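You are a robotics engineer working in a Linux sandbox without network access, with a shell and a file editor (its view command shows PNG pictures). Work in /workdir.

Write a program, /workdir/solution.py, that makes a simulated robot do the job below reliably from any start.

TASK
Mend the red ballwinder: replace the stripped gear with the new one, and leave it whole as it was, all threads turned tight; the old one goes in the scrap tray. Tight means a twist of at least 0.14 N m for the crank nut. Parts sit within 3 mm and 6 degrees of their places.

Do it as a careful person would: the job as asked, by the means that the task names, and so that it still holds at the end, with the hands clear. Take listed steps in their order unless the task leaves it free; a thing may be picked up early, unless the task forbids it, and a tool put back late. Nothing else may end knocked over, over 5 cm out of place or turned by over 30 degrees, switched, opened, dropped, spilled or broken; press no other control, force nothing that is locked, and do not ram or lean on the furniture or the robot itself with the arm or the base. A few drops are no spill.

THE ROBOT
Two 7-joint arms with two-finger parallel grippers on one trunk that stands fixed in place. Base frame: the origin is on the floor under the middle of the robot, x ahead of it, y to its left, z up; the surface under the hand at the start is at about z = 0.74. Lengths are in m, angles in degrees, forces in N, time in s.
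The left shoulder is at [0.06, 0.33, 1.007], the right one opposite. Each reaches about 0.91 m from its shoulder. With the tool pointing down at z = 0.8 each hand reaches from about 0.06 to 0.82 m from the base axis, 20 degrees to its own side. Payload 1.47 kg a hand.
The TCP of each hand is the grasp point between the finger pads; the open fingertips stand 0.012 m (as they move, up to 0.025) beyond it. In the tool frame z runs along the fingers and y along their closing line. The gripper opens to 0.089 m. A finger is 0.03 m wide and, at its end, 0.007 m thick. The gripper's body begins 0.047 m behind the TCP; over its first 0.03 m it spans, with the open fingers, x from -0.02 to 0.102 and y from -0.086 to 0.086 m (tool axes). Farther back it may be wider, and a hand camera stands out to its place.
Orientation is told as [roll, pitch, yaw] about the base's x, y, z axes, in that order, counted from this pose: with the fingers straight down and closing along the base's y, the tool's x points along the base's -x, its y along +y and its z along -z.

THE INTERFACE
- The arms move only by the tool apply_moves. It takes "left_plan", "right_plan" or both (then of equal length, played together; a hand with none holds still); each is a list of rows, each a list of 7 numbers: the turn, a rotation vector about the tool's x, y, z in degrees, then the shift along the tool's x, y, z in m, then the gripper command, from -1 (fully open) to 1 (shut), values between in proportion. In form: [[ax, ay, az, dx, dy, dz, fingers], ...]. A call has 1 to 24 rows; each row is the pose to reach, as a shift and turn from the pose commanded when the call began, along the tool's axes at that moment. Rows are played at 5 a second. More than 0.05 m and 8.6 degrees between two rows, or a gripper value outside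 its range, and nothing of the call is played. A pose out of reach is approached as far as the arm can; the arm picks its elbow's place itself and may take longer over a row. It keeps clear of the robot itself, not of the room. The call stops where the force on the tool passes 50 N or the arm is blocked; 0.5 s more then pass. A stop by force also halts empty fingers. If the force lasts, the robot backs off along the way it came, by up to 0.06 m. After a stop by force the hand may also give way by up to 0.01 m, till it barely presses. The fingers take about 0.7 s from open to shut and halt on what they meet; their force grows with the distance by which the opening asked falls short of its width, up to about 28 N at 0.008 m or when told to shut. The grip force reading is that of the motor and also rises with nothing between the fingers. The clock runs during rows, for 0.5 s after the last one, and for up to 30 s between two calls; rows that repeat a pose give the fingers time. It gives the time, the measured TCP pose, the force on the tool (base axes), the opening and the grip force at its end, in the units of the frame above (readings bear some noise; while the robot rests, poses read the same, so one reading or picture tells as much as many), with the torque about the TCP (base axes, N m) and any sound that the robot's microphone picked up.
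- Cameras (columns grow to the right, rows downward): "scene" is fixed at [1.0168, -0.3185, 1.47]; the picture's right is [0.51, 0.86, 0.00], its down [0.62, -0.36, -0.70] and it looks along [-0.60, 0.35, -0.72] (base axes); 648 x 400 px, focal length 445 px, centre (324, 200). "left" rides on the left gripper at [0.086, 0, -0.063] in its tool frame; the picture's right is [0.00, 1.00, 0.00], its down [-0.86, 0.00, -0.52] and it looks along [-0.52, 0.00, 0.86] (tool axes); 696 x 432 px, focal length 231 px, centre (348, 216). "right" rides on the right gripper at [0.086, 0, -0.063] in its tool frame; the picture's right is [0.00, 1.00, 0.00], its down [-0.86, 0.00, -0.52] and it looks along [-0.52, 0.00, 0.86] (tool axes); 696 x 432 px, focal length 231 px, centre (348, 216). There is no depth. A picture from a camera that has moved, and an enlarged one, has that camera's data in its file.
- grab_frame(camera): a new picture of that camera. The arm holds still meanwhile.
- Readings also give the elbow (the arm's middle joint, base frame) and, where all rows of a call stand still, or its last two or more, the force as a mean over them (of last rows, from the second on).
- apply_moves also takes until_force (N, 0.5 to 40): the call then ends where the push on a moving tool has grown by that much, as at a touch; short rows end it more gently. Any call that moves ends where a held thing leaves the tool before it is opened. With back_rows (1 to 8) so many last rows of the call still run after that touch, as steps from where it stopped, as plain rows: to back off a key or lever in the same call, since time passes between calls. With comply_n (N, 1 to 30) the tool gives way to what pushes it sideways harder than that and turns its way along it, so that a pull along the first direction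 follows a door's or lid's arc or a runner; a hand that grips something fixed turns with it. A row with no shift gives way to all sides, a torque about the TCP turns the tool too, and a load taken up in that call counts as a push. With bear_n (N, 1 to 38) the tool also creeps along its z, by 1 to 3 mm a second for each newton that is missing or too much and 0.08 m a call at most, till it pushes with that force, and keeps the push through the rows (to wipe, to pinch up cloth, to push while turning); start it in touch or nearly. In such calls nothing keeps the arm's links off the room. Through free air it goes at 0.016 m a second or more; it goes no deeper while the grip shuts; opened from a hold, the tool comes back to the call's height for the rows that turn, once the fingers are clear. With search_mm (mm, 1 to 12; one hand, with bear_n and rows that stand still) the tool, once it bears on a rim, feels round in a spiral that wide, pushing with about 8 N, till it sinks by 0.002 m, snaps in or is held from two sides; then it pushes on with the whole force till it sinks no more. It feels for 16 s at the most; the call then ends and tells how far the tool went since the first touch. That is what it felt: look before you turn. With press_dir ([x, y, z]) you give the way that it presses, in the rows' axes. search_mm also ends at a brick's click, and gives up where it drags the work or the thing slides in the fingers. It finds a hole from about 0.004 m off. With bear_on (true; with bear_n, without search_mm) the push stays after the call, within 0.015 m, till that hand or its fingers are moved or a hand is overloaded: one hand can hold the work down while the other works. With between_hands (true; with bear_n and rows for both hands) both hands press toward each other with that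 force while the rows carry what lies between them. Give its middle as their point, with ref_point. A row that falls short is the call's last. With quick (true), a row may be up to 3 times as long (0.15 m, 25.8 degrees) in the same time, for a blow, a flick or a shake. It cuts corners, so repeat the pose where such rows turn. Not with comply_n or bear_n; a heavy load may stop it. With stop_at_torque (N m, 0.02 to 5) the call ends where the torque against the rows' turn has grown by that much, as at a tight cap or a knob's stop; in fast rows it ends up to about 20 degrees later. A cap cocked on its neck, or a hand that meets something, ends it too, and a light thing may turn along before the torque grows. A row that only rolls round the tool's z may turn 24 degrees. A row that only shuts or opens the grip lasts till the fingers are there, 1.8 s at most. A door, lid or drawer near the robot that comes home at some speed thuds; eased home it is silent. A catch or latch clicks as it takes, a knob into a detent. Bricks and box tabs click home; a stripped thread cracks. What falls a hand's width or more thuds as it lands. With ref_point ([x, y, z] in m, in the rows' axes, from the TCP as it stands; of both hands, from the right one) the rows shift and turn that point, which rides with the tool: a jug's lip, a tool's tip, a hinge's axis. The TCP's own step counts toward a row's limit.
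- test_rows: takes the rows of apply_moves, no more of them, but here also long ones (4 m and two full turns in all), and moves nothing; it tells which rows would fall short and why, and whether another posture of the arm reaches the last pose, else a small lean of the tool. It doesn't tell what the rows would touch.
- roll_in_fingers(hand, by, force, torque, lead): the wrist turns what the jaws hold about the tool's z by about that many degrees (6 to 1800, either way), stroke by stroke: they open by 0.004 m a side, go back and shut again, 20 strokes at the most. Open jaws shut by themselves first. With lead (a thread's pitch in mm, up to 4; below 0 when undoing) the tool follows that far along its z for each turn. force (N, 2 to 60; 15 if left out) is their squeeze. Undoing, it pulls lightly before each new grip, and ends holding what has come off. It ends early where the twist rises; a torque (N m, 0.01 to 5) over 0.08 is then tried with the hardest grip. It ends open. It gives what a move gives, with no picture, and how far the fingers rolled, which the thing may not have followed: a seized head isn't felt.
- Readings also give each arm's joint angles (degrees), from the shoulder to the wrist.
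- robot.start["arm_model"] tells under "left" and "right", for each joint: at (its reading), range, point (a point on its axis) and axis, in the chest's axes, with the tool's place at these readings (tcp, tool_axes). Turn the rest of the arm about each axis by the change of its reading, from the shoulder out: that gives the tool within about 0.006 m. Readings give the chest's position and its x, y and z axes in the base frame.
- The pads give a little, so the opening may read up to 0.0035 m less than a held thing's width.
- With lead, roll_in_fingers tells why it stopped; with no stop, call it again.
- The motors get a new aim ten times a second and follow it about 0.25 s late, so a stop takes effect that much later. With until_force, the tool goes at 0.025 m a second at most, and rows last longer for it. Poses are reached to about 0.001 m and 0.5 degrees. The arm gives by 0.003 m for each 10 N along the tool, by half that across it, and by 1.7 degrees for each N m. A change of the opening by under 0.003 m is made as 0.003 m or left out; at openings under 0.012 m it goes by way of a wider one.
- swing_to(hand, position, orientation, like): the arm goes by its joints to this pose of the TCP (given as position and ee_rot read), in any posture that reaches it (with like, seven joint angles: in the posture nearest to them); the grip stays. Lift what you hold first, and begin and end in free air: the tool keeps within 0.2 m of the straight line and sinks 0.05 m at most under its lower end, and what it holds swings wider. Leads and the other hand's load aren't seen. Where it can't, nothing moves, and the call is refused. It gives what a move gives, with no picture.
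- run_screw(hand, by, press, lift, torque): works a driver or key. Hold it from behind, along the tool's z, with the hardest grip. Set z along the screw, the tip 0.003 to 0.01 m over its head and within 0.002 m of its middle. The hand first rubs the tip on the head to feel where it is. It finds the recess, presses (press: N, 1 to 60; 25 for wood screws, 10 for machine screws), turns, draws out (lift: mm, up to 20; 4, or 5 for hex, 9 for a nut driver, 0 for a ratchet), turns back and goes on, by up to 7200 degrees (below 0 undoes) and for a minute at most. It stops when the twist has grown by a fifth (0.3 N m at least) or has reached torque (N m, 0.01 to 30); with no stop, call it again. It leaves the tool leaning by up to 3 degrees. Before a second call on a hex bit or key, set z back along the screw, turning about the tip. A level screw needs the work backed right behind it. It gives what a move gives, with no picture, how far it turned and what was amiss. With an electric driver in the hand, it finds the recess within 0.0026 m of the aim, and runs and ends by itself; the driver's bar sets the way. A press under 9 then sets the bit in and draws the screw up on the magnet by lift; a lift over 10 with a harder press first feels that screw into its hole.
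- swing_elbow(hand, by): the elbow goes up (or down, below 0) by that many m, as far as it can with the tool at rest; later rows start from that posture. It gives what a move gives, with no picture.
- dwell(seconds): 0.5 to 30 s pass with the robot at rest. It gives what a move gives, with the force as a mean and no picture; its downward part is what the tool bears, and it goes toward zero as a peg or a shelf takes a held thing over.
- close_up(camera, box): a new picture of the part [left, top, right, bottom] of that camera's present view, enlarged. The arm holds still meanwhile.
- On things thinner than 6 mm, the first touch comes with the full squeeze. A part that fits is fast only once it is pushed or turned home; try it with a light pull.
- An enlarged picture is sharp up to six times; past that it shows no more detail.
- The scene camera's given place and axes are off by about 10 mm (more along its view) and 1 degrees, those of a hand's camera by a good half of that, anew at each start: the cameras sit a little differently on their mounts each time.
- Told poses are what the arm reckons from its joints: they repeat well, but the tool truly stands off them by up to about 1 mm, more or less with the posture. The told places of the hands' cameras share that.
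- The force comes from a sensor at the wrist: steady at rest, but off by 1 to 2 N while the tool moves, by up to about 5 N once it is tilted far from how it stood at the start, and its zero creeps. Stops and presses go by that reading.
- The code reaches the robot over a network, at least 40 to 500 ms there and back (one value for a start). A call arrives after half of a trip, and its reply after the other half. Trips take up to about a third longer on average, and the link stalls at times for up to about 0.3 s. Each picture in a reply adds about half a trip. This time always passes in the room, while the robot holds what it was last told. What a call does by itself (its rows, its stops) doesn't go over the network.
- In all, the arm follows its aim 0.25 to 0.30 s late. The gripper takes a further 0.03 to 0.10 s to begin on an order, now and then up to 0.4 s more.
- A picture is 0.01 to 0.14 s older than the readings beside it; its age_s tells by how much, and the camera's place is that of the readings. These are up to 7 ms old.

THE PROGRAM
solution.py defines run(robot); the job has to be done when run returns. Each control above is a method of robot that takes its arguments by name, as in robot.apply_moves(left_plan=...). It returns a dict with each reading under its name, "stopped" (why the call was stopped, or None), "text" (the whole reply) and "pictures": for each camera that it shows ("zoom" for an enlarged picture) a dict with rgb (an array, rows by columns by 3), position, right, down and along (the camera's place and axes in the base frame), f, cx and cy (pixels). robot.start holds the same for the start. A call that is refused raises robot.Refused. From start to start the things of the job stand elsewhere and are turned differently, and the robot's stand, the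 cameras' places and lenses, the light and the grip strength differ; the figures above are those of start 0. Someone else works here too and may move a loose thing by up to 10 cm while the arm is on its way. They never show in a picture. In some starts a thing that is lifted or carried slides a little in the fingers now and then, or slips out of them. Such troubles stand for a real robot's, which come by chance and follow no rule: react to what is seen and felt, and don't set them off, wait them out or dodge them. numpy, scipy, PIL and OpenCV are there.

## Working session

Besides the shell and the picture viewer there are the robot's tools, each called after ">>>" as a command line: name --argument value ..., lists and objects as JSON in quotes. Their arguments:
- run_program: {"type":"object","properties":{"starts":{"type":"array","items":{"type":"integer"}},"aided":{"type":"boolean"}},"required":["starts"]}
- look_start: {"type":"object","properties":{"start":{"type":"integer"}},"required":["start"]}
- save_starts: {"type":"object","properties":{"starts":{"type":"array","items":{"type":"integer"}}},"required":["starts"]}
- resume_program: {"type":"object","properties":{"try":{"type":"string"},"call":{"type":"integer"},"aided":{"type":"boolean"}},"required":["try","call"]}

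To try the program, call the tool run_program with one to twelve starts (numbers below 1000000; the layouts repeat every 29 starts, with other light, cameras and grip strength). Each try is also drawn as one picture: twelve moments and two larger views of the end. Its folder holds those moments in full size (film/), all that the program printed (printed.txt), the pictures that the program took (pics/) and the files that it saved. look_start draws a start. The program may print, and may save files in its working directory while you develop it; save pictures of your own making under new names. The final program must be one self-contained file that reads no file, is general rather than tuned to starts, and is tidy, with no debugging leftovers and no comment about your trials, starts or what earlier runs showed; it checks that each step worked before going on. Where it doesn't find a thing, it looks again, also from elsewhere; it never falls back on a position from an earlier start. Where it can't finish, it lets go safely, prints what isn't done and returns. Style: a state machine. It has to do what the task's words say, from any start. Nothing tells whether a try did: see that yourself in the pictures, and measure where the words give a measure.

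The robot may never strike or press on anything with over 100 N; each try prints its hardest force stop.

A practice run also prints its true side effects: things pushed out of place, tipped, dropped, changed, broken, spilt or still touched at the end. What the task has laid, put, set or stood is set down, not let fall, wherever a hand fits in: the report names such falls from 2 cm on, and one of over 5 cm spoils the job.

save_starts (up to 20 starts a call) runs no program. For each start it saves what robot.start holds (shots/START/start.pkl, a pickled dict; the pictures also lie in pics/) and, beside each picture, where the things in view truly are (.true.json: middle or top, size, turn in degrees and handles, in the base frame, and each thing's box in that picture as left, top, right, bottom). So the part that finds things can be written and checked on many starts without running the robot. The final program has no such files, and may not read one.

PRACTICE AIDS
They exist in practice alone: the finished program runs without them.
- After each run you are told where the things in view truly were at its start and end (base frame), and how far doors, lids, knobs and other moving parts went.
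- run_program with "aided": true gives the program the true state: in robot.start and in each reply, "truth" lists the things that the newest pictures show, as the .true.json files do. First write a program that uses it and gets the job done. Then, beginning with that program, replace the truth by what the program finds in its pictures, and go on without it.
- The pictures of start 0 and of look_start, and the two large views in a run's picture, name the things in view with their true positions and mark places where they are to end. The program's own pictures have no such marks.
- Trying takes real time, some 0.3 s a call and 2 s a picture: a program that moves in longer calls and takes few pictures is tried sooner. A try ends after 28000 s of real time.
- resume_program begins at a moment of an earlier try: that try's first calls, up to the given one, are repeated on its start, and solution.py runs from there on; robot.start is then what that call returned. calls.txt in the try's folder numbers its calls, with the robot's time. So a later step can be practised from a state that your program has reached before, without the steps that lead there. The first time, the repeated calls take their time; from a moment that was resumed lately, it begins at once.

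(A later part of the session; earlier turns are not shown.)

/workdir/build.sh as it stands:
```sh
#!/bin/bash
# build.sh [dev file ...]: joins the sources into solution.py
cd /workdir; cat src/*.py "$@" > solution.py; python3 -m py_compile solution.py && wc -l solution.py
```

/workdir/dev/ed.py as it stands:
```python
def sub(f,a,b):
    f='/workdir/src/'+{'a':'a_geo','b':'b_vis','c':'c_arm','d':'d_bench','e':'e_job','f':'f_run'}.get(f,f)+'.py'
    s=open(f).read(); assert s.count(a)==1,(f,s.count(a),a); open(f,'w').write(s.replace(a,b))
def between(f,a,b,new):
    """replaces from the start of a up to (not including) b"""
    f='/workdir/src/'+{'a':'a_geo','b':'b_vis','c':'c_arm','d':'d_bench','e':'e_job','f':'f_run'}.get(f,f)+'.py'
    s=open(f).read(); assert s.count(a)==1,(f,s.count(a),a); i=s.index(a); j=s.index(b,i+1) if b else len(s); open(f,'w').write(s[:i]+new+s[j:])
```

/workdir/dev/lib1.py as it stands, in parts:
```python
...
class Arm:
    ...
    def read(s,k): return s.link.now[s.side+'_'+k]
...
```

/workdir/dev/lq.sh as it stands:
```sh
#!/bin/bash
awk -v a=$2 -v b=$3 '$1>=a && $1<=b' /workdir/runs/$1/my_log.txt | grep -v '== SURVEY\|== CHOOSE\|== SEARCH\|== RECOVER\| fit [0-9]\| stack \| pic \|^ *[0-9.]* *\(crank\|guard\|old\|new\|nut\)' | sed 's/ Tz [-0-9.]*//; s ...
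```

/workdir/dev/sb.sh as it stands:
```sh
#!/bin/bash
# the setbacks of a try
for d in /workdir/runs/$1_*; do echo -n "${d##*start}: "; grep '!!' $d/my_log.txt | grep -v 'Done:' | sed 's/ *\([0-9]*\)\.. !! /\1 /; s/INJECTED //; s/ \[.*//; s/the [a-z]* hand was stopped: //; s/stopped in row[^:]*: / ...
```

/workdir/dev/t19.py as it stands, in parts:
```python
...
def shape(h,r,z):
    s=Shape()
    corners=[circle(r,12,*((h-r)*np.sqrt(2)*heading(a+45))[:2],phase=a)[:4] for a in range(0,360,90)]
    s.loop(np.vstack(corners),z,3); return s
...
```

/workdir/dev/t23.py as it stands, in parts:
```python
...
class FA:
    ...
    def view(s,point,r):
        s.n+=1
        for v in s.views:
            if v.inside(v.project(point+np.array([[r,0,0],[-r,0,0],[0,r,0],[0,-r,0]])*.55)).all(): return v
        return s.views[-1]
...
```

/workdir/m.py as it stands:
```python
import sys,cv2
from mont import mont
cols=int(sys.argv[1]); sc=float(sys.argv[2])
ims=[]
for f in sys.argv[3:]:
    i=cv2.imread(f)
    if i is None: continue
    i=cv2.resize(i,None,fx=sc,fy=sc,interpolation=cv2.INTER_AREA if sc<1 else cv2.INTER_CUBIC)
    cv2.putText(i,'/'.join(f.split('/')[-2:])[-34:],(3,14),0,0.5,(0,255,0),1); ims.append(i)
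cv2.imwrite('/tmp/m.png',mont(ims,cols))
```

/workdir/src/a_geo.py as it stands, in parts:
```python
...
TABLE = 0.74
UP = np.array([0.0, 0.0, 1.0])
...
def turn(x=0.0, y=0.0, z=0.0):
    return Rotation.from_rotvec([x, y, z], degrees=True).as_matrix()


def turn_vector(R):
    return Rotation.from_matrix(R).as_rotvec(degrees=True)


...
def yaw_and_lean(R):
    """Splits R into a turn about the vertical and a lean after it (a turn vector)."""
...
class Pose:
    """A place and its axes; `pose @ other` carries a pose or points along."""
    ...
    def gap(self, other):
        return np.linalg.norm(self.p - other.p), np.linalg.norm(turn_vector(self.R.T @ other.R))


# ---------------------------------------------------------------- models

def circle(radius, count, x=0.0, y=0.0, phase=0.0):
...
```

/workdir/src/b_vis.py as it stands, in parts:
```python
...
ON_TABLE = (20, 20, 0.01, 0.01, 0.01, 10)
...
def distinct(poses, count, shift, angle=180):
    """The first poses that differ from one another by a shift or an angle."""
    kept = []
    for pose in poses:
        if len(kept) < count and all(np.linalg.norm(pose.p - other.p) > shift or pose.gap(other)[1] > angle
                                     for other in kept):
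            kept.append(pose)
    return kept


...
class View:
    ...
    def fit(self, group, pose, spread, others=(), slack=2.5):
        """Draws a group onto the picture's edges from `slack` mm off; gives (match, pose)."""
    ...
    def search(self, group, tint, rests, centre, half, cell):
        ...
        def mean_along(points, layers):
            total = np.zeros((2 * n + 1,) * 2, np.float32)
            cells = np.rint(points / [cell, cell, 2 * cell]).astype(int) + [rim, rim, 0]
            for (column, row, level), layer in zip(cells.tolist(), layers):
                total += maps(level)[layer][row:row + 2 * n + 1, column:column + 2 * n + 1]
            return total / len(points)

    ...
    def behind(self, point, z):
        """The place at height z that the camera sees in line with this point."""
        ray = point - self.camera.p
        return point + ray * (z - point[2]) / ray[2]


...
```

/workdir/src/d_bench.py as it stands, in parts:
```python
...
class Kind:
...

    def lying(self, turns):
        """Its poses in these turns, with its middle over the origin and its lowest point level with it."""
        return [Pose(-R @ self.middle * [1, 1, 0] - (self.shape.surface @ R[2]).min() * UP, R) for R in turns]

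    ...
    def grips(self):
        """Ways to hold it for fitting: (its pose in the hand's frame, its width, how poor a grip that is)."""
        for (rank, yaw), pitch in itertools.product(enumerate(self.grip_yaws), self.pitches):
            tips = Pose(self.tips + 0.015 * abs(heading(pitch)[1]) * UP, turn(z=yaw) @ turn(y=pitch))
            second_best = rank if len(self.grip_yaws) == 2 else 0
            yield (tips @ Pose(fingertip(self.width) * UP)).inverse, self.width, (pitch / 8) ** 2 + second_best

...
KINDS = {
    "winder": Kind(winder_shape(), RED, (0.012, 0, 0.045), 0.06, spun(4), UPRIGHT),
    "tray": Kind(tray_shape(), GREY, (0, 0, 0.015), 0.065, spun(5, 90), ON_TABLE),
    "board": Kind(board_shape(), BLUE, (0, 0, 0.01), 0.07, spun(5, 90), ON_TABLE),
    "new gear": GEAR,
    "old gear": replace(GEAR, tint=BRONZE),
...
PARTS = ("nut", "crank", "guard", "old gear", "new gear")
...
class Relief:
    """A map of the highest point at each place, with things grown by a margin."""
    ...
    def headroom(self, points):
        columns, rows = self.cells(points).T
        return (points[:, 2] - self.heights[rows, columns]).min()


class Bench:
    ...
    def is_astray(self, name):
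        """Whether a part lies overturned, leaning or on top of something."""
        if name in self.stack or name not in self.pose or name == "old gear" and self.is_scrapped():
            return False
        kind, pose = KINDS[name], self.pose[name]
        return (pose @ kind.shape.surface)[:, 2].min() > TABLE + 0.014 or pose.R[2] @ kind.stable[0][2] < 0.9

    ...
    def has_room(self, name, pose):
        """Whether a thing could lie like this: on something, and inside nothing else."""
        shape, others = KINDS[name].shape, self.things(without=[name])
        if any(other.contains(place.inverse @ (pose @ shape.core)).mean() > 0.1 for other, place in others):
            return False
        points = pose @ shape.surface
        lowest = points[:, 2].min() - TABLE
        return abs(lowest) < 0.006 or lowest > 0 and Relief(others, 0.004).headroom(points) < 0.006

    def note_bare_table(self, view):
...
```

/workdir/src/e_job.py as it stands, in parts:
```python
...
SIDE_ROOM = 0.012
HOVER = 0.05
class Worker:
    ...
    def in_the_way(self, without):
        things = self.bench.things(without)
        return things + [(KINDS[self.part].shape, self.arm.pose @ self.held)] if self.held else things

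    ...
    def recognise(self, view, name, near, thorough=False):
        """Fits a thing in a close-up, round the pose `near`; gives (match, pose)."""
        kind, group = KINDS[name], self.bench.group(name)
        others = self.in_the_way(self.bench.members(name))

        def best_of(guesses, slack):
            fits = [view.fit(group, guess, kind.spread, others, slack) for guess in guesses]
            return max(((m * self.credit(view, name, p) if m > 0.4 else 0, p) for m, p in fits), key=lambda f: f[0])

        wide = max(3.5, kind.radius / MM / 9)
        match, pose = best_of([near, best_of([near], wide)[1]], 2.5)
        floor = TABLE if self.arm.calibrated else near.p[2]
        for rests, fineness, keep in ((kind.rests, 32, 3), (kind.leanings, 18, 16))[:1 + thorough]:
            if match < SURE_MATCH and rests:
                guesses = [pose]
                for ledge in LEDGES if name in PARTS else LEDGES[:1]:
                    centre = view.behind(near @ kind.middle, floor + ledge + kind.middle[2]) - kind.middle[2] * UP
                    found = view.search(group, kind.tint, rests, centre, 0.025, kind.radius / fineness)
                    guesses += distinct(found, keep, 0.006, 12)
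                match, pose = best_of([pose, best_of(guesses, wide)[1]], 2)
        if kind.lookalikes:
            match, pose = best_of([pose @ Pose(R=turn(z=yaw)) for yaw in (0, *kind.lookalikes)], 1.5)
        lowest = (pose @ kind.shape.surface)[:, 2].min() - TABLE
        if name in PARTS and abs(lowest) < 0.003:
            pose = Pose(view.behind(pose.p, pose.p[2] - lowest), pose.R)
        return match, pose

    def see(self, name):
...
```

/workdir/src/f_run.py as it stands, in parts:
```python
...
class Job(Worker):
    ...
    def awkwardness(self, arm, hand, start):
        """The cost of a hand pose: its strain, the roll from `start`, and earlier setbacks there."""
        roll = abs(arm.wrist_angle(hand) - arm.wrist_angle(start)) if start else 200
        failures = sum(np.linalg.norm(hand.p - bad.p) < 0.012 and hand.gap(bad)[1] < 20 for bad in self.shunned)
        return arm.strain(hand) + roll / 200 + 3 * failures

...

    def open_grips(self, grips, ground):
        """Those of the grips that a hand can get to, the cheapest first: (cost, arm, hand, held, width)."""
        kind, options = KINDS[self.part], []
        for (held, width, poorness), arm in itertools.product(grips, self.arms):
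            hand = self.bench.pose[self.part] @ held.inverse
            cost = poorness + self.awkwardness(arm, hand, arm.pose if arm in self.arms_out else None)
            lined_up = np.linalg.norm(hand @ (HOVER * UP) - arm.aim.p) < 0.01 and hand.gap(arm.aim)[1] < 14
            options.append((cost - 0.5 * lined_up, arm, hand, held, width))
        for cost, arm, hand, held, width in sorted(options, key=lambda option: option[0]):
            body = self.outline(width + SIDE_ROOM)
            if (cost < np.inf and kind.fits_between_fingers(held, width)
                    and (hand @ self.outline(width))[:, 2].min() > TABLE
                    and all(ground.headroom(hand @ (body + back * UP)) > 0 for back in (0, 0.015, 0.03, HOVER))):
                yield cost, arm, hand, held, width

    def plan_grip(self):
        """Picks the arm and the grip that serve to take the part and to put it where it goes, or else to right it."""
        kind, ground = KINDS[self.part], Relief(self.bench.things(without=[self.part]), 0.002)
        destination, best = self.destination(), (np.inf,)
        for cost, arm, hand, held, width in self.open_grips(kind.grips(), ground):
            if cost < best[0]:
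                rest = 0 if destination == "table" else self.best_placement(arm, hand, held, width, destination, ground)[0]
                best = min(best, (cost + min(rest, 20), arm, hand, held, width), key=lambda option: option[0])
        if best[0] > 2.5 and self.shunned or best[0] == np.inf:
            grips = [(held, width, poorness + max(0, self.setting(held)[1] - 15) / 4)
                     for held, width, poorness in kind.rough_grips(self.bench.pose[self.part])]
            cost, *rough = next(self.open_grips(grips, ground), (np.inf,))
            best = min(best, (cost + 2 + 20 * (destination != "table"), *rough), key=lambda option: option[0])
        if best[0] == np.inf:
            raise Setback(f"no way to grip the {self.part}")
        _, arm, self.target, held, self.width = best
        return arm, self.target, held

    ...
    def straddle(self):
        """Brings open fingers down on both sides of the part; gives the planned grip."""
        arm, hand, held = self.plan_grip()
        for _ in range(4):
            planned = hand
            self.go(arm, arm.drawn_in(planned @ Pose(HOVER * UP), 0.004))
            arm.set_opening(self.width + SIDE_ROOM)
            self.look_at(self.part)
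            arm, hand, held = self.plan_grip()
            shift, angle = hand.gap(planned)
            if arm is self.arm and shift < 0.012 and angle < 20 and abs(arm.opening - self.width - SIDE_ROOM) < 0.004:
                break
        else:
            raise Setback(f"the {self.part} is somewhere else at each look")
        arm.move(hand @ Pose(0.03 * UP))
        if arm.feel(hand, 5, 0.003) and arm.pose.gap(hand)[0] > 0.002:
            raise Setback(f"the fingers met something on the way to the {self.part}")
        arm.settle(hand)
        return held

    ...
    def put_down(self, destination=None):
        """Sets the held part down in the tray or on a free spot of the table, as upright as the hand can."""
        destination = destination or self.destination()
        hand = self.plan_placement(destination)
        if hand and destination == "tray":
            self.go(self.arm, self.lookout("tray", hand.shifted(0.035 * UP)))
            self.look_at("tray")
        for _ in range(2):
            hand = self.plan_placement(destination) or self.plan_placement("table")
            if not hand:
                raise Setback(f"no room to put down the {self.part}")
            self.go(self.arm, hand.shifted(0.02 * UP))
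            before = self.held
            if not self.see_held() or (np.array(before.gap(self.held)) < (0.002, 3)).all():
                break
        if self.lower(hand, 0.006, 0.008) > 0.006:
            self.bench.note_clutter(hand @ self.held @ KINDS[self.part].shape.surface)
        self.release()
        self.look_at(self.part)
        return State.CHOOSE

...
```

```bash
cd /workdir && cat dev/t22.py dev/t13.py dev/resume.py dev/mkstate.py dev/e11.py; dev/sb.sh 020; dev/lq.sh 020_start11 500 900 150 | grep -i 'grip\|recog\|!!' | head -40
```

```text
__name__='x'
exec(open('/workdir/dev/t13.py').read())
rng=np.random.default_rng(int(sys.argv[1]))
for it in range(int(sys.argv[2])):
    s=int(rng.integers(29)); j=layout(s); b=j.bench; nm=['nut','crank','nut','crank','guard','new gear'][it%6]; k=KINDS[nm]
    for n in PARTS[:PARTS.index(nm)+1]: b.forget(n)
    rest=k.rests[rng.integers(len(k.rests))] if not(nm=='nut' and it%4==0) else k.rests[1]
    for _ in range(999):
        w=[rng.uniform(-.1,.08),rng.choice([-1,1])*rng.uniform(.05,.1 if it%5 else .2),0]
        p=rest.shifted(b.pose['winder']@w)
        if Relief(b.things(),0).headroom(p@k.shape.surface)>-1e-4: break
    b.pose[nm]=p; j.part=nm; t=time.time()
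    try: o=step(j)
    except Setback as e: o=str(e)
    print(s,nm,'at',(np.array(w[:2])*1000).round(),'x %.2f'%p.p[0],'tilt %.0f'%p.tilt,'->',o,'%.1fs'%(time.time()-t),flush=True)
# planning on the true layouts, with a kinematic stand-in for the robot
exec(open('/workdir/dev/tv.py').read())
class Fake:
    class Refused(Exception): pass
    def __init__(s,st): s.start=st
def truth(s):
    T={}
    for f in glob.glob(f'/workdir/shots/{s}/pics/*.true.json'):
        for t in json.load(open(f))['things']:
            if 'centre' in t: T[t['name']]=t
    return T
def layout(s):
    T=truth(s); j=Job(Fake(pickle.load(open(f'/workdir/shots/{s}/start.pkl','rb')))); b=j.bench; b.bare[:]=True
    if 'ballwinder base' not in T: return None
    w=T['ballwinder base']; yaw=w['yaw']; b.note('winder',Pose(np.array([*w['centre'][:2],TABLE])-0.045*heading(yaw),turn(z=yaw)))
    if 'new gear' in T: g=T['new gear']; b.pose['new gear']=Pose([*g['centre'][:2],0.748],turn(*(g['tilt']*heading(s*77)))@turn(z=g['yaw']))
    else: b.pose['new gear']=Pose([0.65,-0.25*np.sign(T['scrap tray']['centre'][1]),0.748])
    if 'scrap tray' in T: b.pose['tray']=Pose([*T['scrap tray']['centre'][:2],TABLE],turn(z=T['scrap tray']['yaw']))
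    else: b.pose['tray']=Pose([0.7,-0.15*np.sign(b.pose['new gear'].p[1]),TABLE])
    j.arms_out=[j.arms[1]]; return j
def put(j,arm,h):
    j.arm=arm; j.arms_out=[arm]; r=arm.link.readings=dict(arm.link.readings); r[arm.side+'_position']=h.p; r[arm.side+'_ee_rot']=Rotation.from_matrix(h.R).as_euler('xyz',True); arm.aim=h
def step(j):
    b=j.bench; arm,hand,held=j.plan_grip(); put(j,arm,hand); j.held=held; b.forget(j.part)
    d=j.destination(); h=j.plan_placement(d)
    if not h: d='table'; h=j.plan_placement(d)
    if not h: raise Setback('no room')
    j.held=None; b.note(j.part,h@held); put(j,arm,h)
    return '%s%s>%s w%.0f t%.0f/%.0f r%.0f/%.0f'%(arm.side[0].upper(),j.part[:3],d[:2],j.width*1000,hand.tilt,h.tilt,arm.wrist_angle(hand),arm.wrist_angle(h))+(' (%.2f,%.2f) left %.0f'%(*h.p[:2],j.setting(held)[1]) if d=='table' and h.tilt>16 else '')
if __name__=='__main__':
  for s in range(29):
    j=layout(s); out=[]; t=time.time()
    if not j: continue
    for i in range(14):
        j.bench.nut_is_tight=True
        if j.choose() is State.INSPECT: break
        try: out.append(step(j))
        except Setback as e: out.append(str(e)); break
    print(s,'%.0fs'%(time.time()-t),len(out),' '.join(o.split()[0] for o in out), 'gear tilt',truth(s).get('new gear',{}).get('tilt'))


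def resumed(robot, state):
    """a Job at a moment of an earlier try; state is a record saved by trace.py"""
    class R:
        Refused = robot.Refused
        def __getattr__(self, k): return getattr(robot, k)
    r = R(); st = dict(robot.start); pics = {}
    for side in ('left', 'right'):
        rep = robot.grab_frame(camera=side); pics[side] = rep['pictures'][side]
    st.update(rep); st['pictures'] = pics; r.start = st
    j = Job(r); _job[0] = j
    b = j.bench; b.pose = {k: Pose(*p) for k, p in state['poses'].items()}; b.stack = list(state['stack']); b.bare[:] = True
    j.width = state['width']; b.nut_is_tight = state['part'] is None; j.lost = {}; j.part = state['part']; j.held = Pose(*state['held']) if state['held'] else None
    for a in j.arms:
        a.calibrated = True; a.table_tint = np.array(state['tints'][a.side]); a.mount = Pose(*state['mounts'][a.side])
        a.fingers = 1.0 if a.reading('grasp_force') > 5 else 1 - 2 * a.opening / FULL_OPENING
    j.arm = j.arms[state['side'] == 'right']; j.arms_out = [j.arm]
    return j
import sys,pickle,glob,numpy as np
run,n=sys.argv[1],int(sys.argv[2])
d=pickle.load(open('/workdir/runs/%s/my_%03d.pkl'%(run,n),'rb')); mounts={}; tints={}
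for f in sorted(glob.glob('/workdir/runs/%s/my_*.pkl'%run)):
    e=pickle.load(open(f,'rb'))
    if e['calibrated']: mounts[e['side']]=e['mount']; tints[e['side']]=e['tint'].tolist()
T=lambda p: None if p is None else (np.round(p[0],6).tolist(),np.round(p[1],9).tolist())
print('STATE =',dict(poses={k:T(p) for k,p in d['poses'].items()},stack=d['stack'],tints=tints,width=d['width'],part=d['part'],held=T(d['held']),side=d['side'],mounts={k:T(m) for k,m in mounts.items()}))

def run(robot):
    j = resumed(robot, STATE); arm = j.arm; rng = np.random.default_rng(1); hi = Arm.home_in
    for k in range(6):
        err = heading(rng.uniform(0, 360)) * (0, 0.0012, 0.002)[k % 3]
        Arm.home_in = lambda s, g, p: hi(s, g, p) + err
        L('!! TRIAL', err.round(4))
        try:
            j.fit(); held = j.held; j.start_thread(); j.look_at('winder')
            j.centre_on_nut(); j.roll_nut(-500, .5); j.take(held)
        except Setback as e:
            print(e)
            if not j.held or not j.still_holds(): break
            j.lift_clear()
0: 322 DROP nut;323 PUT_DOWN: left;366 DROP crank;367 PUT_DOWN: left;
1: 395 DROP nut;396 PUT_DOWN: left;421 PICK: nut gone;487 DROP nut;489 PUT_DOWN: left;546 PUT_DOWN: nut gone;586 DROP crank;587 PUT_DOWN: left;680 PUT_DOWN: crank gone;
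10: 343 DROP nut;344 PUT_DOWN: left;546 DROP guard;547 FIT: left;2x 563 PICK: fingers met something on way to guard;604 FIT: left;700 DROP crank;702 FIT: left;
11: 429 DROP nut;430 PUT_DOWN: left;462 DROP crank;464 PUT_DOWN: left;497 PICK: crank slipped out of fingers;562 PICK: crank is somewhere else at each look;622 PUT_DOWN: crank gone;667 PUT_DOWN: guard slipped out of fingers;817 FIT: left;
12: 487 DROP crank;489 PUT_DOWN: left;563 DROP crank;565 PUT_DOWN: crank slipped out of fingers;764 PICK: new gear gone;
2: 319 DROP nut;320 PUT_DOWN: left;426 PUT_DOWN: nut gone;664 DROP guard;666 FIT: left;18x 673 PICK: no way to grip guard;673 Not done: guard isn't fitted; crank isn't fitted; nut isn't fitted; nut isn't tight;
4: 392 DROP crank;394 PUT_DOWN: left;482 DROP guard;483 PUT_DOWN: left;521 DROP old gear;522 PUT_DOWN: left;654 PICK: fingers didn't close on guard;689 PICK: guard slipped out of fingers;
5: 319 DROP nut;320 PUT_DOWN: left;20x 326 PICK: no way to grip nut;326 Not done: new gear isn't fitted; nut isn't fitted; nut isn't tight; old gear isn't in tray;
6: 352 DROP crank;353 PUT_DOWN: left;410 PICK: crank gone;579 DROP new gear;581 FIT: left;697 DROP crank;705 FIT: crank slipped out of fingers;760 PICK: nut gone;
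7: 314 DROP nut;315 PUT_DOWN: left;374 PUT_DOWN: nut gone;498 DROP old gear;499 PUT_DOWN: left;527 DROP old gear;529 PUT_DOWN: left;
8: 543 DROP guard;545 FIT: left;658 DROP nut;660 FIT: left;
9: 496 DROP old gear;497 PUT_DOWN: left;553 DROP old gear;554 PUT_DOWN: left;719 PICK: fingers didn't close on guard;729 PICK: guard gone;758 DROP guard;760 FIT: left;
 505.5 recognise 067 crank (False,) 0.696 [811.7 35.9 756.3] yaw -94.0 (90.2 -16.5)
 505.5 grip right [754.9 3.6 770.9] yaw 80.2 (12.4 -8.6) held [36.2 -48.0 -29.4] yaw -180.0 (0.0 -78.0) w 0.017 -> table left 22
 527.3 recognise 068 crank () 0.734 [812.3 35.9 756.3] yaw -91.9 (90.4 -16.0)
 527.3 grip right [789.2 23.5 770.3] yaw -97.0 (42.1 -14.2) held [-0.2 18.3 -23.4] yaw 0.0 (0.0 48.0) w 0.069 -> table left 19
 539.0 recognise 069 crank () 0.715 [811.9 35.8 756.4] yaw -94.8 (90.3 -16.5)
 539.0 grip right [757.9 0.7 771.2] yaw 80.5 (18.5 -8.9) held [35.2 -45.0 -33.1] yaw -180.0 (0.0 -72.0) w 0.017 -> table left 17
 550.7 recognise 070 crank () 0.704 [812.4 35.8 756.3] yaw -91.7 (90.4 -16.1)
 550.7 grip right [789.2 23.5 770.3] yaw -97.0 (42.0 -14.5) held [-0.2 18.3 -23.4] yaw 0.0 (0.0 48.0) w 0.069 -> table left 19
 562.9 recognise 071 crank () 0.734 [811.9 35.6 756.4] yaw -94.7 (90.2 -16.5)
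 562.9 grip right [757.9 0.6 771.1] yaw 80.5 (18.4 -9.0) held [35.2 -45.0 -33.1] yaw -180.0 (0.0 -72.0) w 0.017 -> table left 17
 562.9 !! PICK: the crank is somewhere else at each look
 568.9 grip right [757.5 -1.3 771.9] yaw -98.2 (42.2 -12.5) held [-19.5 45.0 -46.4] yaw 0.0 (0.0 48.0) w 0.017 -> table left 19
 575.9 recognise 072 crank () 0.695 [812.0 35.5 756.3] yaw -92.8 (90.2 -16.5)
 575.9 grip right [789.0 23.2 770.6] yaw -97.5 (42.0 -14.0) held [-0.2 18.3 -23.4] yaw 0.0 (0.0 48.0) w 0.069 -> table left 19
 582.5 recognise 073 crank () 0.714 [811.7 35.7 756.3] yaw -94.5 (90.2 -16.4)
 582.5 grip right [789.6 25.0 769.4] yaw -98.2 (42.2 -12.5) held [-0.2 18.3 -20.9] yaw 0.0 (0.0 48.0) w 0.069 -> table left 19
 622.0 recognise 076 crank () 0.000 [482.0 61.9 753.0] yaw -11.9 (12.6 14.8)
 622.0 !! PUT_DOWN: the crank isn't where it was
 629.8 recognise 078 crank (False,) 0.692 [462.9 59.5 743.5] yaw 14.1 (9.3 8.7)
 629.8 grip left [640.2 -24.4 800.1] yaw 101.3 (-0.0 0.0) held [-10.0 0.0 -24.0] yaw 0.0 (0.0 0.0) w 0.054 -> table left 0
 643.9 recognise 079 winder () 0.842 [641.8 -34.5 740.1] yaw 101.2 (-0.0 -0.0)
 643.9 grip left [640.0 -24.7 800.1] yaw 101.2 (-0.0 0.0) held [-10.0 0.0 -24.0] yaw 0.0 (0.0 0.0) w 0.054 -> table left 0
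 667.1 !! PUT_DOWN: the guard slipped out of the fingers
 676.9 recognise 084 guard (False,) 0.945 [478.6 -110.9 740.1] yaw 77.3 (0.1 0.1)
 676.9 grip right [642.0 -34.5 800.9] yaw 101.4 (-0.0 0.0) held [0.0 0.0 -37.8] yaw 0.0 (0.0 0.0) w 0.024 -> tray left 0
 694.2 recognise 085 winder () 0.751 [642.5 -34.8 740.4] yaw 101.1 (-0.0 0.0)
 694.2 grip right [642.8 -34.8 801.2] yaw 101.6 (-0.0 0.0) held [0.0 0.0 -37.8] yaw 0.0 (0.0 0.0) w 0.024 -> tray left 0
 712.2 recognise 088 tray () 0.738 [703.6 -244.8 740.0] yaw 1.6 (-0.0 0.0)
 723.7 recognise 090 old gear () 0.751 [703.5 -244.4 744.2] yaw 81.8 (-0.1 0.1)
 723.7 grip left [627.5 199.3 783.8] yaw 136.7 (-0.4 -17.3) held [0.0 0.0 -37.8] yaw -105.0 (0.0 0.0) w 0.024 -> winder left 0
 741.8 recognise 091 new gear () 0.864 [640.3 199.7 747.8] yaw 31.7 (-0.3 -17.4)
 741.8 grip left [628.9 199.9 783.8] yaw 136.7 (-0.3 -17.4) held [0.0 0.0 -37.8] yaw -105.0 (0.0 0.0) w 0.024 -> winder left 0
 769.0 recognise 093 winder () 0.895 [642.1 -34.1 739.8] yaw 101.3 (-0.0 0.0)
 789.8 recognise 095 winder () 0.848 [642.2 -34.4 740.0] yaw 101.2 (-0.0 0.0)
 789.8 grip left [480.8 -101.2 764.1] yaw 77.3 (0.1 0.1) held [-10.0 0.0 -24.0] yaw 0.0 (0.0 0.0) w 0.054 -> winder left 0
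 795.9 recognise 096 guard () 0.930 [478.4 -110.9 740.2] yaw 77.3 (-0.1 -0.1)
 795.9 grip left [480.6 -101.1 764.1] yaw 77.3 (-0.1 -0.1) held [-10.0 0.0 -24.0] yaw 0.0 (0.0 0.0) w 0.054 -> winder left 0
 817.6 !! FIT: the left hand was stopped: STOP 14 (left hand): the held thing left the tool
 825.2 recognise 099 guard (False,) 0.936 [558.3 -55.7 750.5] yaw 91.1 (6.1 11.9)
 825.2 grip left [560.7 -92.3 768.8] yaw 91.7 (0.3 1.8) held [36.6 0.7 -18.5] yaw -0.5 (10.0 -6.0) w 0.054 -> winder left 0
```

```bash
cd /workdir && cat > /tmp/e1.py <<'EOF'
exec(open('/workdir/dev/ed.py').read())
sub('a','''        return np.linalg.norm(self.p - other.p), np.linalg.norm(turn_vector(self.R.T @ other.R))
''','''        return np.linalg.norm(self.p - other.p), np.linalg.norm(turn_vector(self.R.T @ other.R))

    def is_near(self, other, shift, angle):
        return np.linalg.norm(self.p - other.p) <= shift and self.gap(other)[1] <= angle
''')
sub('b','''        if len(kept) < count and all(np.linalg.norm(pose.p - other.p) > shift or pose.gap(other)[1] > angle
                                     for other in kept):
''','''        if len(kept) < count and not any(pose.is_near(other, shift, angle) for other in kept):
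''')
sub('b','return total / len(points)','return total / max(1, len(points))')
sub('d','''    def lying(self, turns):''','''    def elevation(self, pose):
        """How far its lowest point is above the table."""
        return (pose @ self.shape.surface)[:, 2].min() - TABLE

    def lying(self, turns):''')
sub('d','''return (pose @ kind.shape.surface)[:, 2].min() > TABLE + 0.014 or''','''return kind.elevation(pose) > 0.014 or''')
sub('d','''        points = pose @ shape.surface
        lowest = points[:, 2].min() - TABLE
        return abs(lowest) < 0.006 or lowest > 0 and Relief(others, 0.004).headroom(points) < 0.006
''','''        elevation = KINDS[name].elevation(pose)
        return abs(elevation) < 0.006 or elevation > 0 and Relief(others, 0.004).headroom(pose @ shape.surface) < 0.006
''')
sub('e','''        lowest = (pose @ kind.shape.surface)[:, 2].min() - TABLE
        if name in PARTS and abs(lowest) < 0.003:
            pose = Pose(view.behind(pose.p, pose.p[2] - lowest), pose.R)
        return match, pose
''','''        if name in PARTS and match > 0 and kind.elevation(pose) < 0.003:
            pose = self.laid_on_table(view, name, pose)
        return match, pose

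    def laid_on_table(self, view, name, pose):
        """The pose, shifted along the line of sight until the part lies on the table; flat if that fits as well."""
        def grounded(R):
            return Pose(view.behind(pose.p, pose.p[2] - KINDS[name].elevation(Pose(pose.p, R))), R)

        _, lean = yaw_and_lean(pose.R if pose.tilt < 90 else pose.R @ turn(x=180))
        if np.linalg.norm(lean) > 8:
            return grounded(pose.R)
        group, others = self.bench.group(name), self.in_the_way([name])
        match, flat = view.fit(group, grounded(turn(*-lean) @ pose.R), ON_TABLE, others, 1.5)
        return flat if match > view.fit(group, pose, ON_TABLE, others, 1.5)[0] - 0.04 else grounded(pose.R)
''')
sub('f','''failures = sum(np.linalg.norm(hand.p - bad.p) < 0.012 and hand.gap(bad)[1] < 20 for bad in self.shunned)''',
 '''failures = sum(hand.is_near(bad, 0.012, 20) for bad in self.shunned)''')
sub('f','def open_grips(self, grips, ground):','def open_grips(self, grips, ground, favourite):')
sub('f','''            lined_up = np.linalg.norm(hand @ (HOVER * UP) - arm.aim.p) < 0.01 and hand.gap(arm.aim)[1] < 14
            options.append((cost - 0.5 * lined_up, arm, hand, held, width))
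''','''            lined_up = bool(favourite) and arm is self.arm and hand.is_near(favourite, 0.01, 14)
            options.append((cost - 1.5 * lined_up, arm, hand, held, width))
''')
sub('f','def plan_grip(self):','def plan_grip(self, favourite=None):')
sub('f','self.open_grips(kind.grips(), ground):','self.open_grips(kind.grips(), ground, favourite):')
sub('f','self.open_grips(grips, ground), (np.inf,))','self.open_grips(grips, ground, favourite), (np.inf,))')
sub('f','''            arm, hand, held = self.plan_grip()
            shift, angle = hand.gap(planned)
            if arm is self.arm and shift < 0.012 and angle < 20 and abs(arm.opening - self.width - SIDE_ROOM) < 0.004:
''','''            arm, hand, held = self.plan_grip(planned)
            if arm is self.arm and hand.is_near(planned, 0.012, 20) and abs(arm.opening - self.width - SIDE_ROOM) < 0.004:
''')
sub('f','arm.pose.gap(hand)[0] > 0.002:','arm.pose.gap(hand)[0] > 0.0035:')
sub('f','(np.array(before.gap(self.held)) < (0.002, 3)).all()','self.held.is_near(before, 0.002, 3)')
EOF
python3 /tmp/e1.py && ./build.sh && grep -h 'recognise' runs/020_start2/my_log.txt | tail -3; grep -h recognise runs/020_start5/my_log.txt | tail -2; dev/lq.sh 020_start10 550 604 200; python3 dev/t22.py 5 36
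```

```text
1795 solution.py
  637.8    recognise 067 winder () 0.790 [590.1 -88.6 740.6] yaw 65.6 lean (0.0 -0.0)
  643.5    recognise 068 guard () 0.929 [433.5 -167.1 740.1] yaw 45.8 lean (0.1 0.0)
  673.5    recognise 071 guard (False,) 0.866 [492.9 -104.0 738.4] yaw 59.7 lean (-1.4 -3.7)
  326.6    recognise 037 nut (False,) 0.000 [637.3 -11.4 789.5] yaw -77.2 lean (19.8 -85.0)
  326.6    recognise 038 nut (False,) 0.671 [541.3 -25.3 750.9] yaw 26.5 lean (-174.4 -41.3)
 550.3 apply l 11 [526.0 74.0 910.5] yaw 36.4 (-0.2 0.4) w 0.0 F [-0.5,-0.2,0.3] 
 552.5 apply l 8 [524.9 73.6 959.9] yaw 31.5 (-0.1 0.0) w 0.0 F [-0.4,0.1,-0.4] 
 554.0 apply l 1 [524.9 73.5 960.0] yaw 31.5 (-0.1 0.1) w 88.8 F [-0.5,-0.3,0.1] 
 554.0 recognise 064 guard (False,) 0.897 [486.1 66.9 740.2] yaw 38.7 (0.0 0.2)
 554.0 == PICK guard ['new gear']
 554.0 grip left [493.9 73.1 764.1] yaw 38.7 (0.0 0.2) held [-10.0 0.0 -24.0] yaw 0.0 (0.0 0.0) w 0.054 -> winder left 0
 558.6 apply l 15 [493.2 73.3 814.6] yaw 38.7 (0.0 0.0) w 88.8 F [-0.3,-0.3,0.5] 
 559.6 apply l 1 [493.2 73.3 814.6] yaw 39.2 (0.0 0.0) w 65.6 F [-0.2,-0.4,0.2] 
 559.6 recognise 065 guard () 0.921 [486.1 66.9 740.1] yaw 38.7 (-0.1 -0.0)
 559.6 grip left [493.9 73.2 764.0] yaw 38.7 (-0.1 -0.0) held [-10.0 0.0 -24.0] yaw 0.0 (0.0 0.0) w 0.054 -> winder left 0
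 560.7 apply l 1 [493.0 72.8 794.7] yaw 39.1 (-0.1 0.1) w 65.6 F [-0.5,-0.3,0.6] 
 563.7 apply l 10 {'uf': 5} [493.5 72.1 766.8] yaw 39.2 (-0.1 0.1) w 65.6 F [-0.8,0.2,1.2] STOP 10
 563.7 !! PICK: the fingers met something on the way to the guard
 566.9 apply l 13 [493.0 73.5 909.8] yaw 39.2 (0.0 0.0) w 65.6 F [-0.8,0.2,0.3] 
 566.9 == PICK guard ['new gear']
 566.9 grip left [493.9 73.2 764.0] yaw 38.7 (-0.1 -0.0) held [-10.0 0.0 -24.0] yaw 0.0 (0.0 0.0) w 0.054 -> winder left 0
 572.0 apply l 11 [493.2 73.7 813.6] yaw 38.7 (0.0 0.1) w 65.6 F [-0.5,-0.3,0.8] 
 572.8 apply l 1 [493.2 73.6 813.6] yaw 38.7 (0.0 0.1) w 65.6 F [-0.4,-0.2,0.8] 
 572.8 recognise 066 guard () 0.916 [486.2 66.8 740.1] yaw 38.7 (-0.1 -0.0)
 572.8 grip left [494.0 73.1 764.1] yaw 38.7 (-0.1 -0.0) held [-10.0 0.0 -24.0] yaw 0.0 (0.0 0.0) w 0.054 -> winder left 0
 576.3 apply l 1 [494.2 74.1 793.4] yaw 38.7 (0.0 0.1) w 65.6 F [-0.7,-0.1,0.4] 
 579.4 apply l 11 {'uf': 5} [494.5 73.2 766.6] yaw 38.7 (-0.1 0.0) w 66.0 F [-0.3,0.1,1.7] STOP 11
 579.4 !! PICK: the fingers met something on the way to the guard
 582.7 apply l 13 [493.1 74.3 909.6] yaw 38.7 (-0.2 -0.0) w 65.6 F [-0.9,0.4,0.0] 
 582.7 == PICK guard ['new gear']
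 582.7 grip left [494.0 73.1 764.1] yaw 38.7 (-0.1 -0.0) held [-10.0 0.0 -24.0] yaw 0.0 (0.0 0.0) w 0.054 -> winder left 0
 588.2 apply l 11 [493.3 74.5 814.3] yaw 38.7 (-0.1 0.0) w 65.6 F [-0.5,-0.1,0.6] 
 589.1 apply l 1 [493.2 74.4 814.2] yaw 38.7 (-0.1 0.0) w 65.6 F [-0.5,-0.1,0.5] 
 589.1 recognise 067 guard () 0.919 [486.1 67.0 740.1] yaw 38.7 (-0.1 0.0)
 589.1 grip left [493.9 73.3 764.0] yaw 38.7 (-0.1 0.0) held [-10.0 0.0 -24.0] yaw 0.0 (0.0 0.0) w 0.054 -> winder left 0
 592.8 apply l 1 [492.7 73.6 793.6] yaw 38.6 (-0.1 0.0) w 65.6 F [-0.1,0.2,0.6] 
 595.6 apply l 11 {'uf': 5} [493.3 73.5 766.4] yaw 38.6 (-0.4 -0.3) w 66.0 F [-1.7,0.6,4.1] 
 596.5 apply l 1 [494.2 73.1 766.1] yaw 38.5 (-0.6 -0.5) w 66.4 F [-2.6,0.7,6.6] 
 597.4 apply l 1 [493.2 74.4 760.8] yaw 38.7 (0.2 0.3) w 65.6 F [-0.9,0.2,1.7] 
 598.2 apply l 1 [494.1 72.9 762.9] yaw 38.7 (0.2 0.3) w 65.6 F [-0.5,0.1,0.2] 
 599.1 apply l 1 [494.1 73.2 764.0] yaw 38.7 (0.2 0.3) w 65.6 F [-0.5,0.0,0.2] 
 600.7 apply l 1 [494.2 73.3 764.0] yaw 38.7 (0.2 0.3) w 54.0 F [-0.5,0.2,0.1] 
 602.6 apply l 6 {'uf': 10} [493.3 74.0 786.1] yaw 38.7 (0.2 0.3) w 52.8 F [0.1,-0.1,0.2] 
 602.6 held False guard [-10.0 0.0 -24.0] yaw 0.0 (0.0 0.0)
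 602.6 == FIT guard ['new gear']
 602.6 == PUT_DOWN guard ['new gear']
19 nut at [ 45. 127.] x 0.71 tilt 180 -> Rnut>ta w26 t30/55 r323/190 (0.50,-0.04) left 95 7.1s
18 crank at [-90. -70.] x 0.63 tilt 147 -> Rcra>ta w32 t9/55 r295/175 (0.42,-0.01) left 96 3.5s
11 nut at [ -91. -100.] x 0.76 tilt 90 -> Rnut>ta w26 t19/55 r99/176 (0.50,-0.03) left 23 3.8s
5 crank at [-58. -99.] x 0.79 tilt 92 -> Rcra>ta w69 t33/31 r197/317 (0.50,-0.02) left 31 2.5s
12 guard at [-58. -90.] x 0.77 tilt 0 -> Rgua>ta w54 t24/24 r223/185 (0.52,-0.00) left 0 2.1s
9 new gear at [-9. 85.] x 0.52 tilt 123 -> Lnew>ta w52 t29/55 r307/174 (0.47,-0.05) left 41 9.5s
22 nut at [68. 92.] x 0.55 tilt 0 -> Rnut>ta w26 t0/0 r310/308 0.2s
2 crank at [33. 84.] x 0.51 tilt 147 -> Rcra>ta w32 t3/55 r164/186 (0.46,-0.06) left 103 3.9s
27 nut at [-17.  61.] x 0.53 tilt 180 -> Rnut>ta w26 t6/55 r256/175 (0.43,0.01) left 119 8.4s
10 crank at [-32.  90.] x 0.61 tilt 92 -> Lcra>ta w69 t17/56 r47/170 (0.51,0.01) left 22 3.0s
1 guard at [ -30. -107.] x 0.79 tilt 0 -> Rgua>ta w54 t36/36 r229/193 (0.51,0.03) left 0 2.2s
23 new gear at [10. 97.] x 0.54 tilt 123 -> Rnew>ta w52 t42/28 r225/196 (0.43,0.05) left 56 10.4s
19 nut at [30. 90.] x 0.69 tilt 180 -> Rnut>ta w26 t30/55 r307/198 (0.50,-0.04) left 95 8.3s
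3 crank at [ 28. -70.] x 0.52 tilt 14 -> Rcra>ta w16 t2/2 r263/258 4.5s
24 nut at [-14.  98.] x 0.55 tilt 90 -> Rnut>ta w26 t12/55 r200/178 (0.53,-0.05) left 23 4.7s
21 crank at [ -28. -113.] x 0.77 tilt 147 -> Lcra>ta w16 t27/55 r46/185 (0.51,-0.01) left 79 4.8s
0 guard at [-88.  60.] x 0.45 tilt 0 -> Rgua>ta w54 t0/0 r271/279 2.6s
16 new gear at [-10. -73.] x 0.60 tilt 123 -> Rnew>ta w52 t29/55 r63/189 (0.47,0.03) left 41 10.9s
15 nut at [-64. -63.] x 0.60 tilt 90 -> Rnut>ta w26 t18/55 r97/164 (0.45,-0.01) left 17 4.9s
21 crank at [ 77. -95.] x 0.75 tilt 147 -> Rcra>ta w16 t45/28 r172/182 (0.51,-0.01) left 127 4.3s
21 nut at [  10. -188.] x 0.83 tilt 180 -> Rnut>ta w26 t30/55 r34/167 (0.52,-0.03) left 95 9.1s
14 crank at [54. 89.] x 0.52 tilt 13 -> Lcra>ta w32 t7/8 r76/69 0.3s
11 guard at [-81. -91.] x 0.74 tilt 0 -> Rgua>ta w54 t0/0 r236/240 2.3s
22 new gear at [-30. -97.] x 0.61 tilt 123 -> Rnew>ta w52 t27/55 r142/172 (0.45,-0.05) left 41 11.4s
0 nut at [ 58. -71.] x 0.64 tilt 180 -> Rnut>ta w26 t12/55 r144/192 (0.41,-0.05) left 113 8.2s
22 crank at [-35.  92.] x 0.48 tilt 147 -> Lcra>ta w32 t27/55 r134/163 (0.43,-0.05) left 79 3.6s
1 nut at [-89. -77.] x 0.76 tilt 90 -> Rnut>ta w26 t28/55 r61/188 (0.54,0.04) left 11 4.2s
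21 crank at [-95.  96.] x 0.51 tilt 147 -> Rcra>ta w32 t15/55 r159/166 (0.52,-0.01) left 90 4.2s
4 guard at [-80.  90.] x 0.56 tilt 0 -> Lgua>ta w54 t0/0 r153/152 0.3s
11 new gear at [-88. -96.] x 0.76 tilt 123 -> Rnew>ta w52 t10/55 r261/193 (0.50,-0.03) left 59 10.7s
24 nut at [-53.  87.] x 0.56 tilt 90 -> Rnut>ta w26 t18/55 r299/178 (0.53,-0.05) left 17 4.7s
13 crank at [-6. 70.] x 0.62 tilt 92 -> Lcra>ta w16 t12/56 r137/149 (0.51,-0.03) left 28 3.2s
5 nut at [33. 59.] x 0.59 tilt 180 -> Lnut>ta w26 t6/55 r50/166 (0.53,-0.01) left 119 9.4s
20 crank at [-43.  94.] x 0.40 tilt 92 -> Rcra>ta w16 t4/0 r322/295 4.0s
26 guard at [-99. -53.] x 0.65 tilt 0 -> Rgua>ta w54 t0/0 r168/166 2.8s
18 new gear at [68. 84.] x 0.49 tilt 123 -> Rnew>ta w52 t31/55 r66/190 (0.43,-0.02) left 53 11.3s
```

```bash
cd /workdir && cat dev/show.py; python3 dev/show.py 020_10:64:guard 020_10:67:guard 020_10:68 020_10:69; dev/lq.sh 020_start10 602 640 200
```

```text
# show.py RUN:N[:name] ...  draws the bench (or one thing) on saved pictures
exec(open('/workdir/dev/tv.py').read())
import os
fs=[]
for a in sys.argv[1:]:
    run,n,*nm=a.split(':'); run=run if 'start' in run else run.replace('_','_start')
    v,d,b=shot(run,int(n)); im=v.P['rgb'][:,:,::-1].copy(); txt=''
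    if nm:
        nm=nm[0].replace('_',' ')
        if nm=='held': g=b.group(d['part']); p=Pose(*d['hand'])@Pose(*d['held']); o=[]; sp=LOOSE
        else: g=b.group(nm); p=b.pose[nm]; o=b.things(b.members(nm))+([(KINDS[d['part']].shape,Pose(*d['hand'])@Pose(*d['held']))] if d['held'] else []); sp=KINDS[nm].spread
        m,p=v.fit(g,p,sp,o); im=draw(v,g,p,o,txt='%.2f'%m)
    fs.append('/tmp/%s.png'%a.replace(':','_')); cv2.imwrite(fs[-1],cv2.resize(im,(696,432)))
os.system('python3 /workdir/m.py %d %s '%(min(3,len(fs)) if len(fs)!=4 else 2,0.75 if len(fs)>2 and len(fs)!=4 else 0.9)+' '.join(fs))
 602.6 apply l 6 {'uf': 10} [493.3 74.0 786.1] yaw 38.7 (0.2 0.3) w 52.8 F [0.1,-0.1,0.2] 
 602.6 held False guard [-10.0 0.0 -24.0] yaw 0.0 (0.0 0.0)
 602.6 == FIT guard ['new gear']
 602.6 == PUT_DOWN guard ['new gear']
 604.4 apply l 9 [492.8 74.1 786.6] yaw 38.7 (0.2 0.3) w 0.0 F [-0.4,0.0,0.7] STOP 1 (left hand): the held thing left the tool
 604.4 !! FIT: the left hand was stopped: STOP 1 (left hand): the held thing left the tool
 607.3 apply l 11 [493.1 74.2 909.9] yaw 38.7 (0.2 0.3) w 0.0 F [-0.4,0.1,0.2] 
 609.6 apply l 8 [492.6 74.0 959.5] yaw 29.3 (0.1 -0.0) w 0.0 F [-0.8,0.3,-0.6] 
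 611.0 apply l 1 [492.6 74.1 960.1] yaw 29.3 (0.1 -0.2) w 88.8 F [-0.3,-0.1,0.4] 
 611.0 recognise 070 guard (False,) 0.825 [484.9 68.2 740.2] yaw 39.3 (-0.2 0.0)
 611.0 == PICK guard ['new gear']
 611.0 grip left [492.6 74.7 764.2] yaw 39.3 (-0.2 0.0) held [-10.0 0.0 -24.0] yaw 0.0 (0.0 0.0) w 0.054 -> winder left 0
 618.1 apply l 15 [492.3 74.6 814.0] yaw 39.5 (-0.1 0.0) w 88.8 F [-0.3,0.1,0.3] 
 619.4 apply l 1 [492.3 74.6 814.0] yaw 39.5 (-0.1 0.0) w 66.0 F [-0.2,0.2,0.5] 
 619.4 recognise 071 guard () 0.918 [485.1 68.1 740.1] yaw 39.3 (-0.1 -0.0)
 619.4 grip left [492.8 74.5 764.1] yaw 39.3 (-0.1 -0.0) held [-10.0 0.0 -24.0] yaw 0.0 (0.0 0.0) w 0.054 -> winder left 0
 623.1 apply l 1 [493.0 74.5 794.1] yaw 39.5 (-0.1 0.0) w 66.0 F [-0.3,-0.2,1.0] 
 626.0 apply l 11 {'uf': 5} [493.1 74.9 764.3] yaw 39.6 (-0.1 0.0) w 66.0 F [-0.5,-0.1,0.8] 
 626.9 apply l 1 [492.9 74.7 764.4] yaw 39.5 (-0.1 0.0) w 66.0 F [-0.6,-0.1,0.8] 
 628.6 apply l 1 [493.2 73.8 764.4] yaw 39.5 (-0.1 0.0) w 54.0 F [-1.2,0.6,4.8] 
 630.5 apply l 6 {'uf': 10} [493.1 74.4 786.5] yaw 39.5 (-0.2 0.1) w 54.0 F [-0.2,-0.3,-0.1] 
 630.5 held True guard [-9.2 -0.6 -24.7] yaw 0.2 (0.0 -0.1)
 630.5 == FIT guard ['new gear']
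 630.5 == PUT_DOWN guard ['new gear']
 633.8 apply l 9 [439.3 79.8 784.2] yaw 39.5 (-0.1 0.0) w 54.0 F [0.0,-0.1,0.1] 
 633.8 held True guard [-9.3 -0.2 -24.5] yaw 0.2 (0.0 -0.1)
 635.7 apply l 5 {'uf': 4} [439.2 79.3 771.1] yaw 39.5 (-0.2 -0.1) w 54.0 F [-0.5,0.2,0.3] 
 638.1 apply l 15 {'uf': 3} [438.9 80.0 764.4] yaw 39.5 (-0.2 -0.1) w 54.0 F [-0.1,0.3,0.9] STOP 9
 639.2 apply l 1 [438.9 80.0 764.4] yaw 39.5 (-0.2 -0.1) w 66.4 F [-0.1,0.3,0.8] Traceback (most recent call last):
  File "/workdir/dev/show.py", line 11, in <module>
    else: g=b.group(nm); p=b.pose[nm]; o=b.things(b.members(nm))+([(KINDS[d['part']].shape,Pose(*d['hand'])@Pose(*d['held']))] if d['held'] else []); sp=KINDS[nm].spread
                           ~~~~~~^^^^
KeyError: 'guard'
```

View /tmp/m.png

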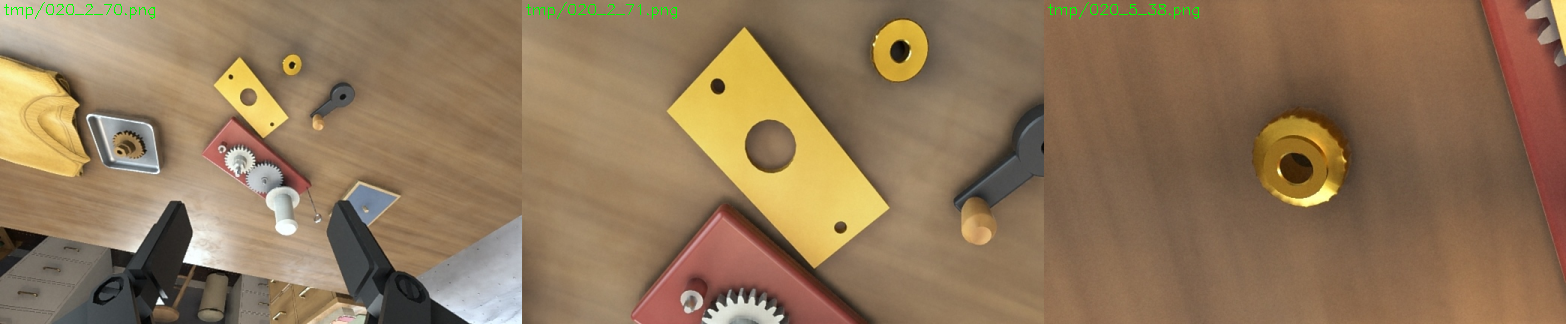

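```bash
cd /workdir && python3 dev/show.py 020_10:64 020_10:67:guard 020_10:68 020_10:69
```

```text
(no output)
```

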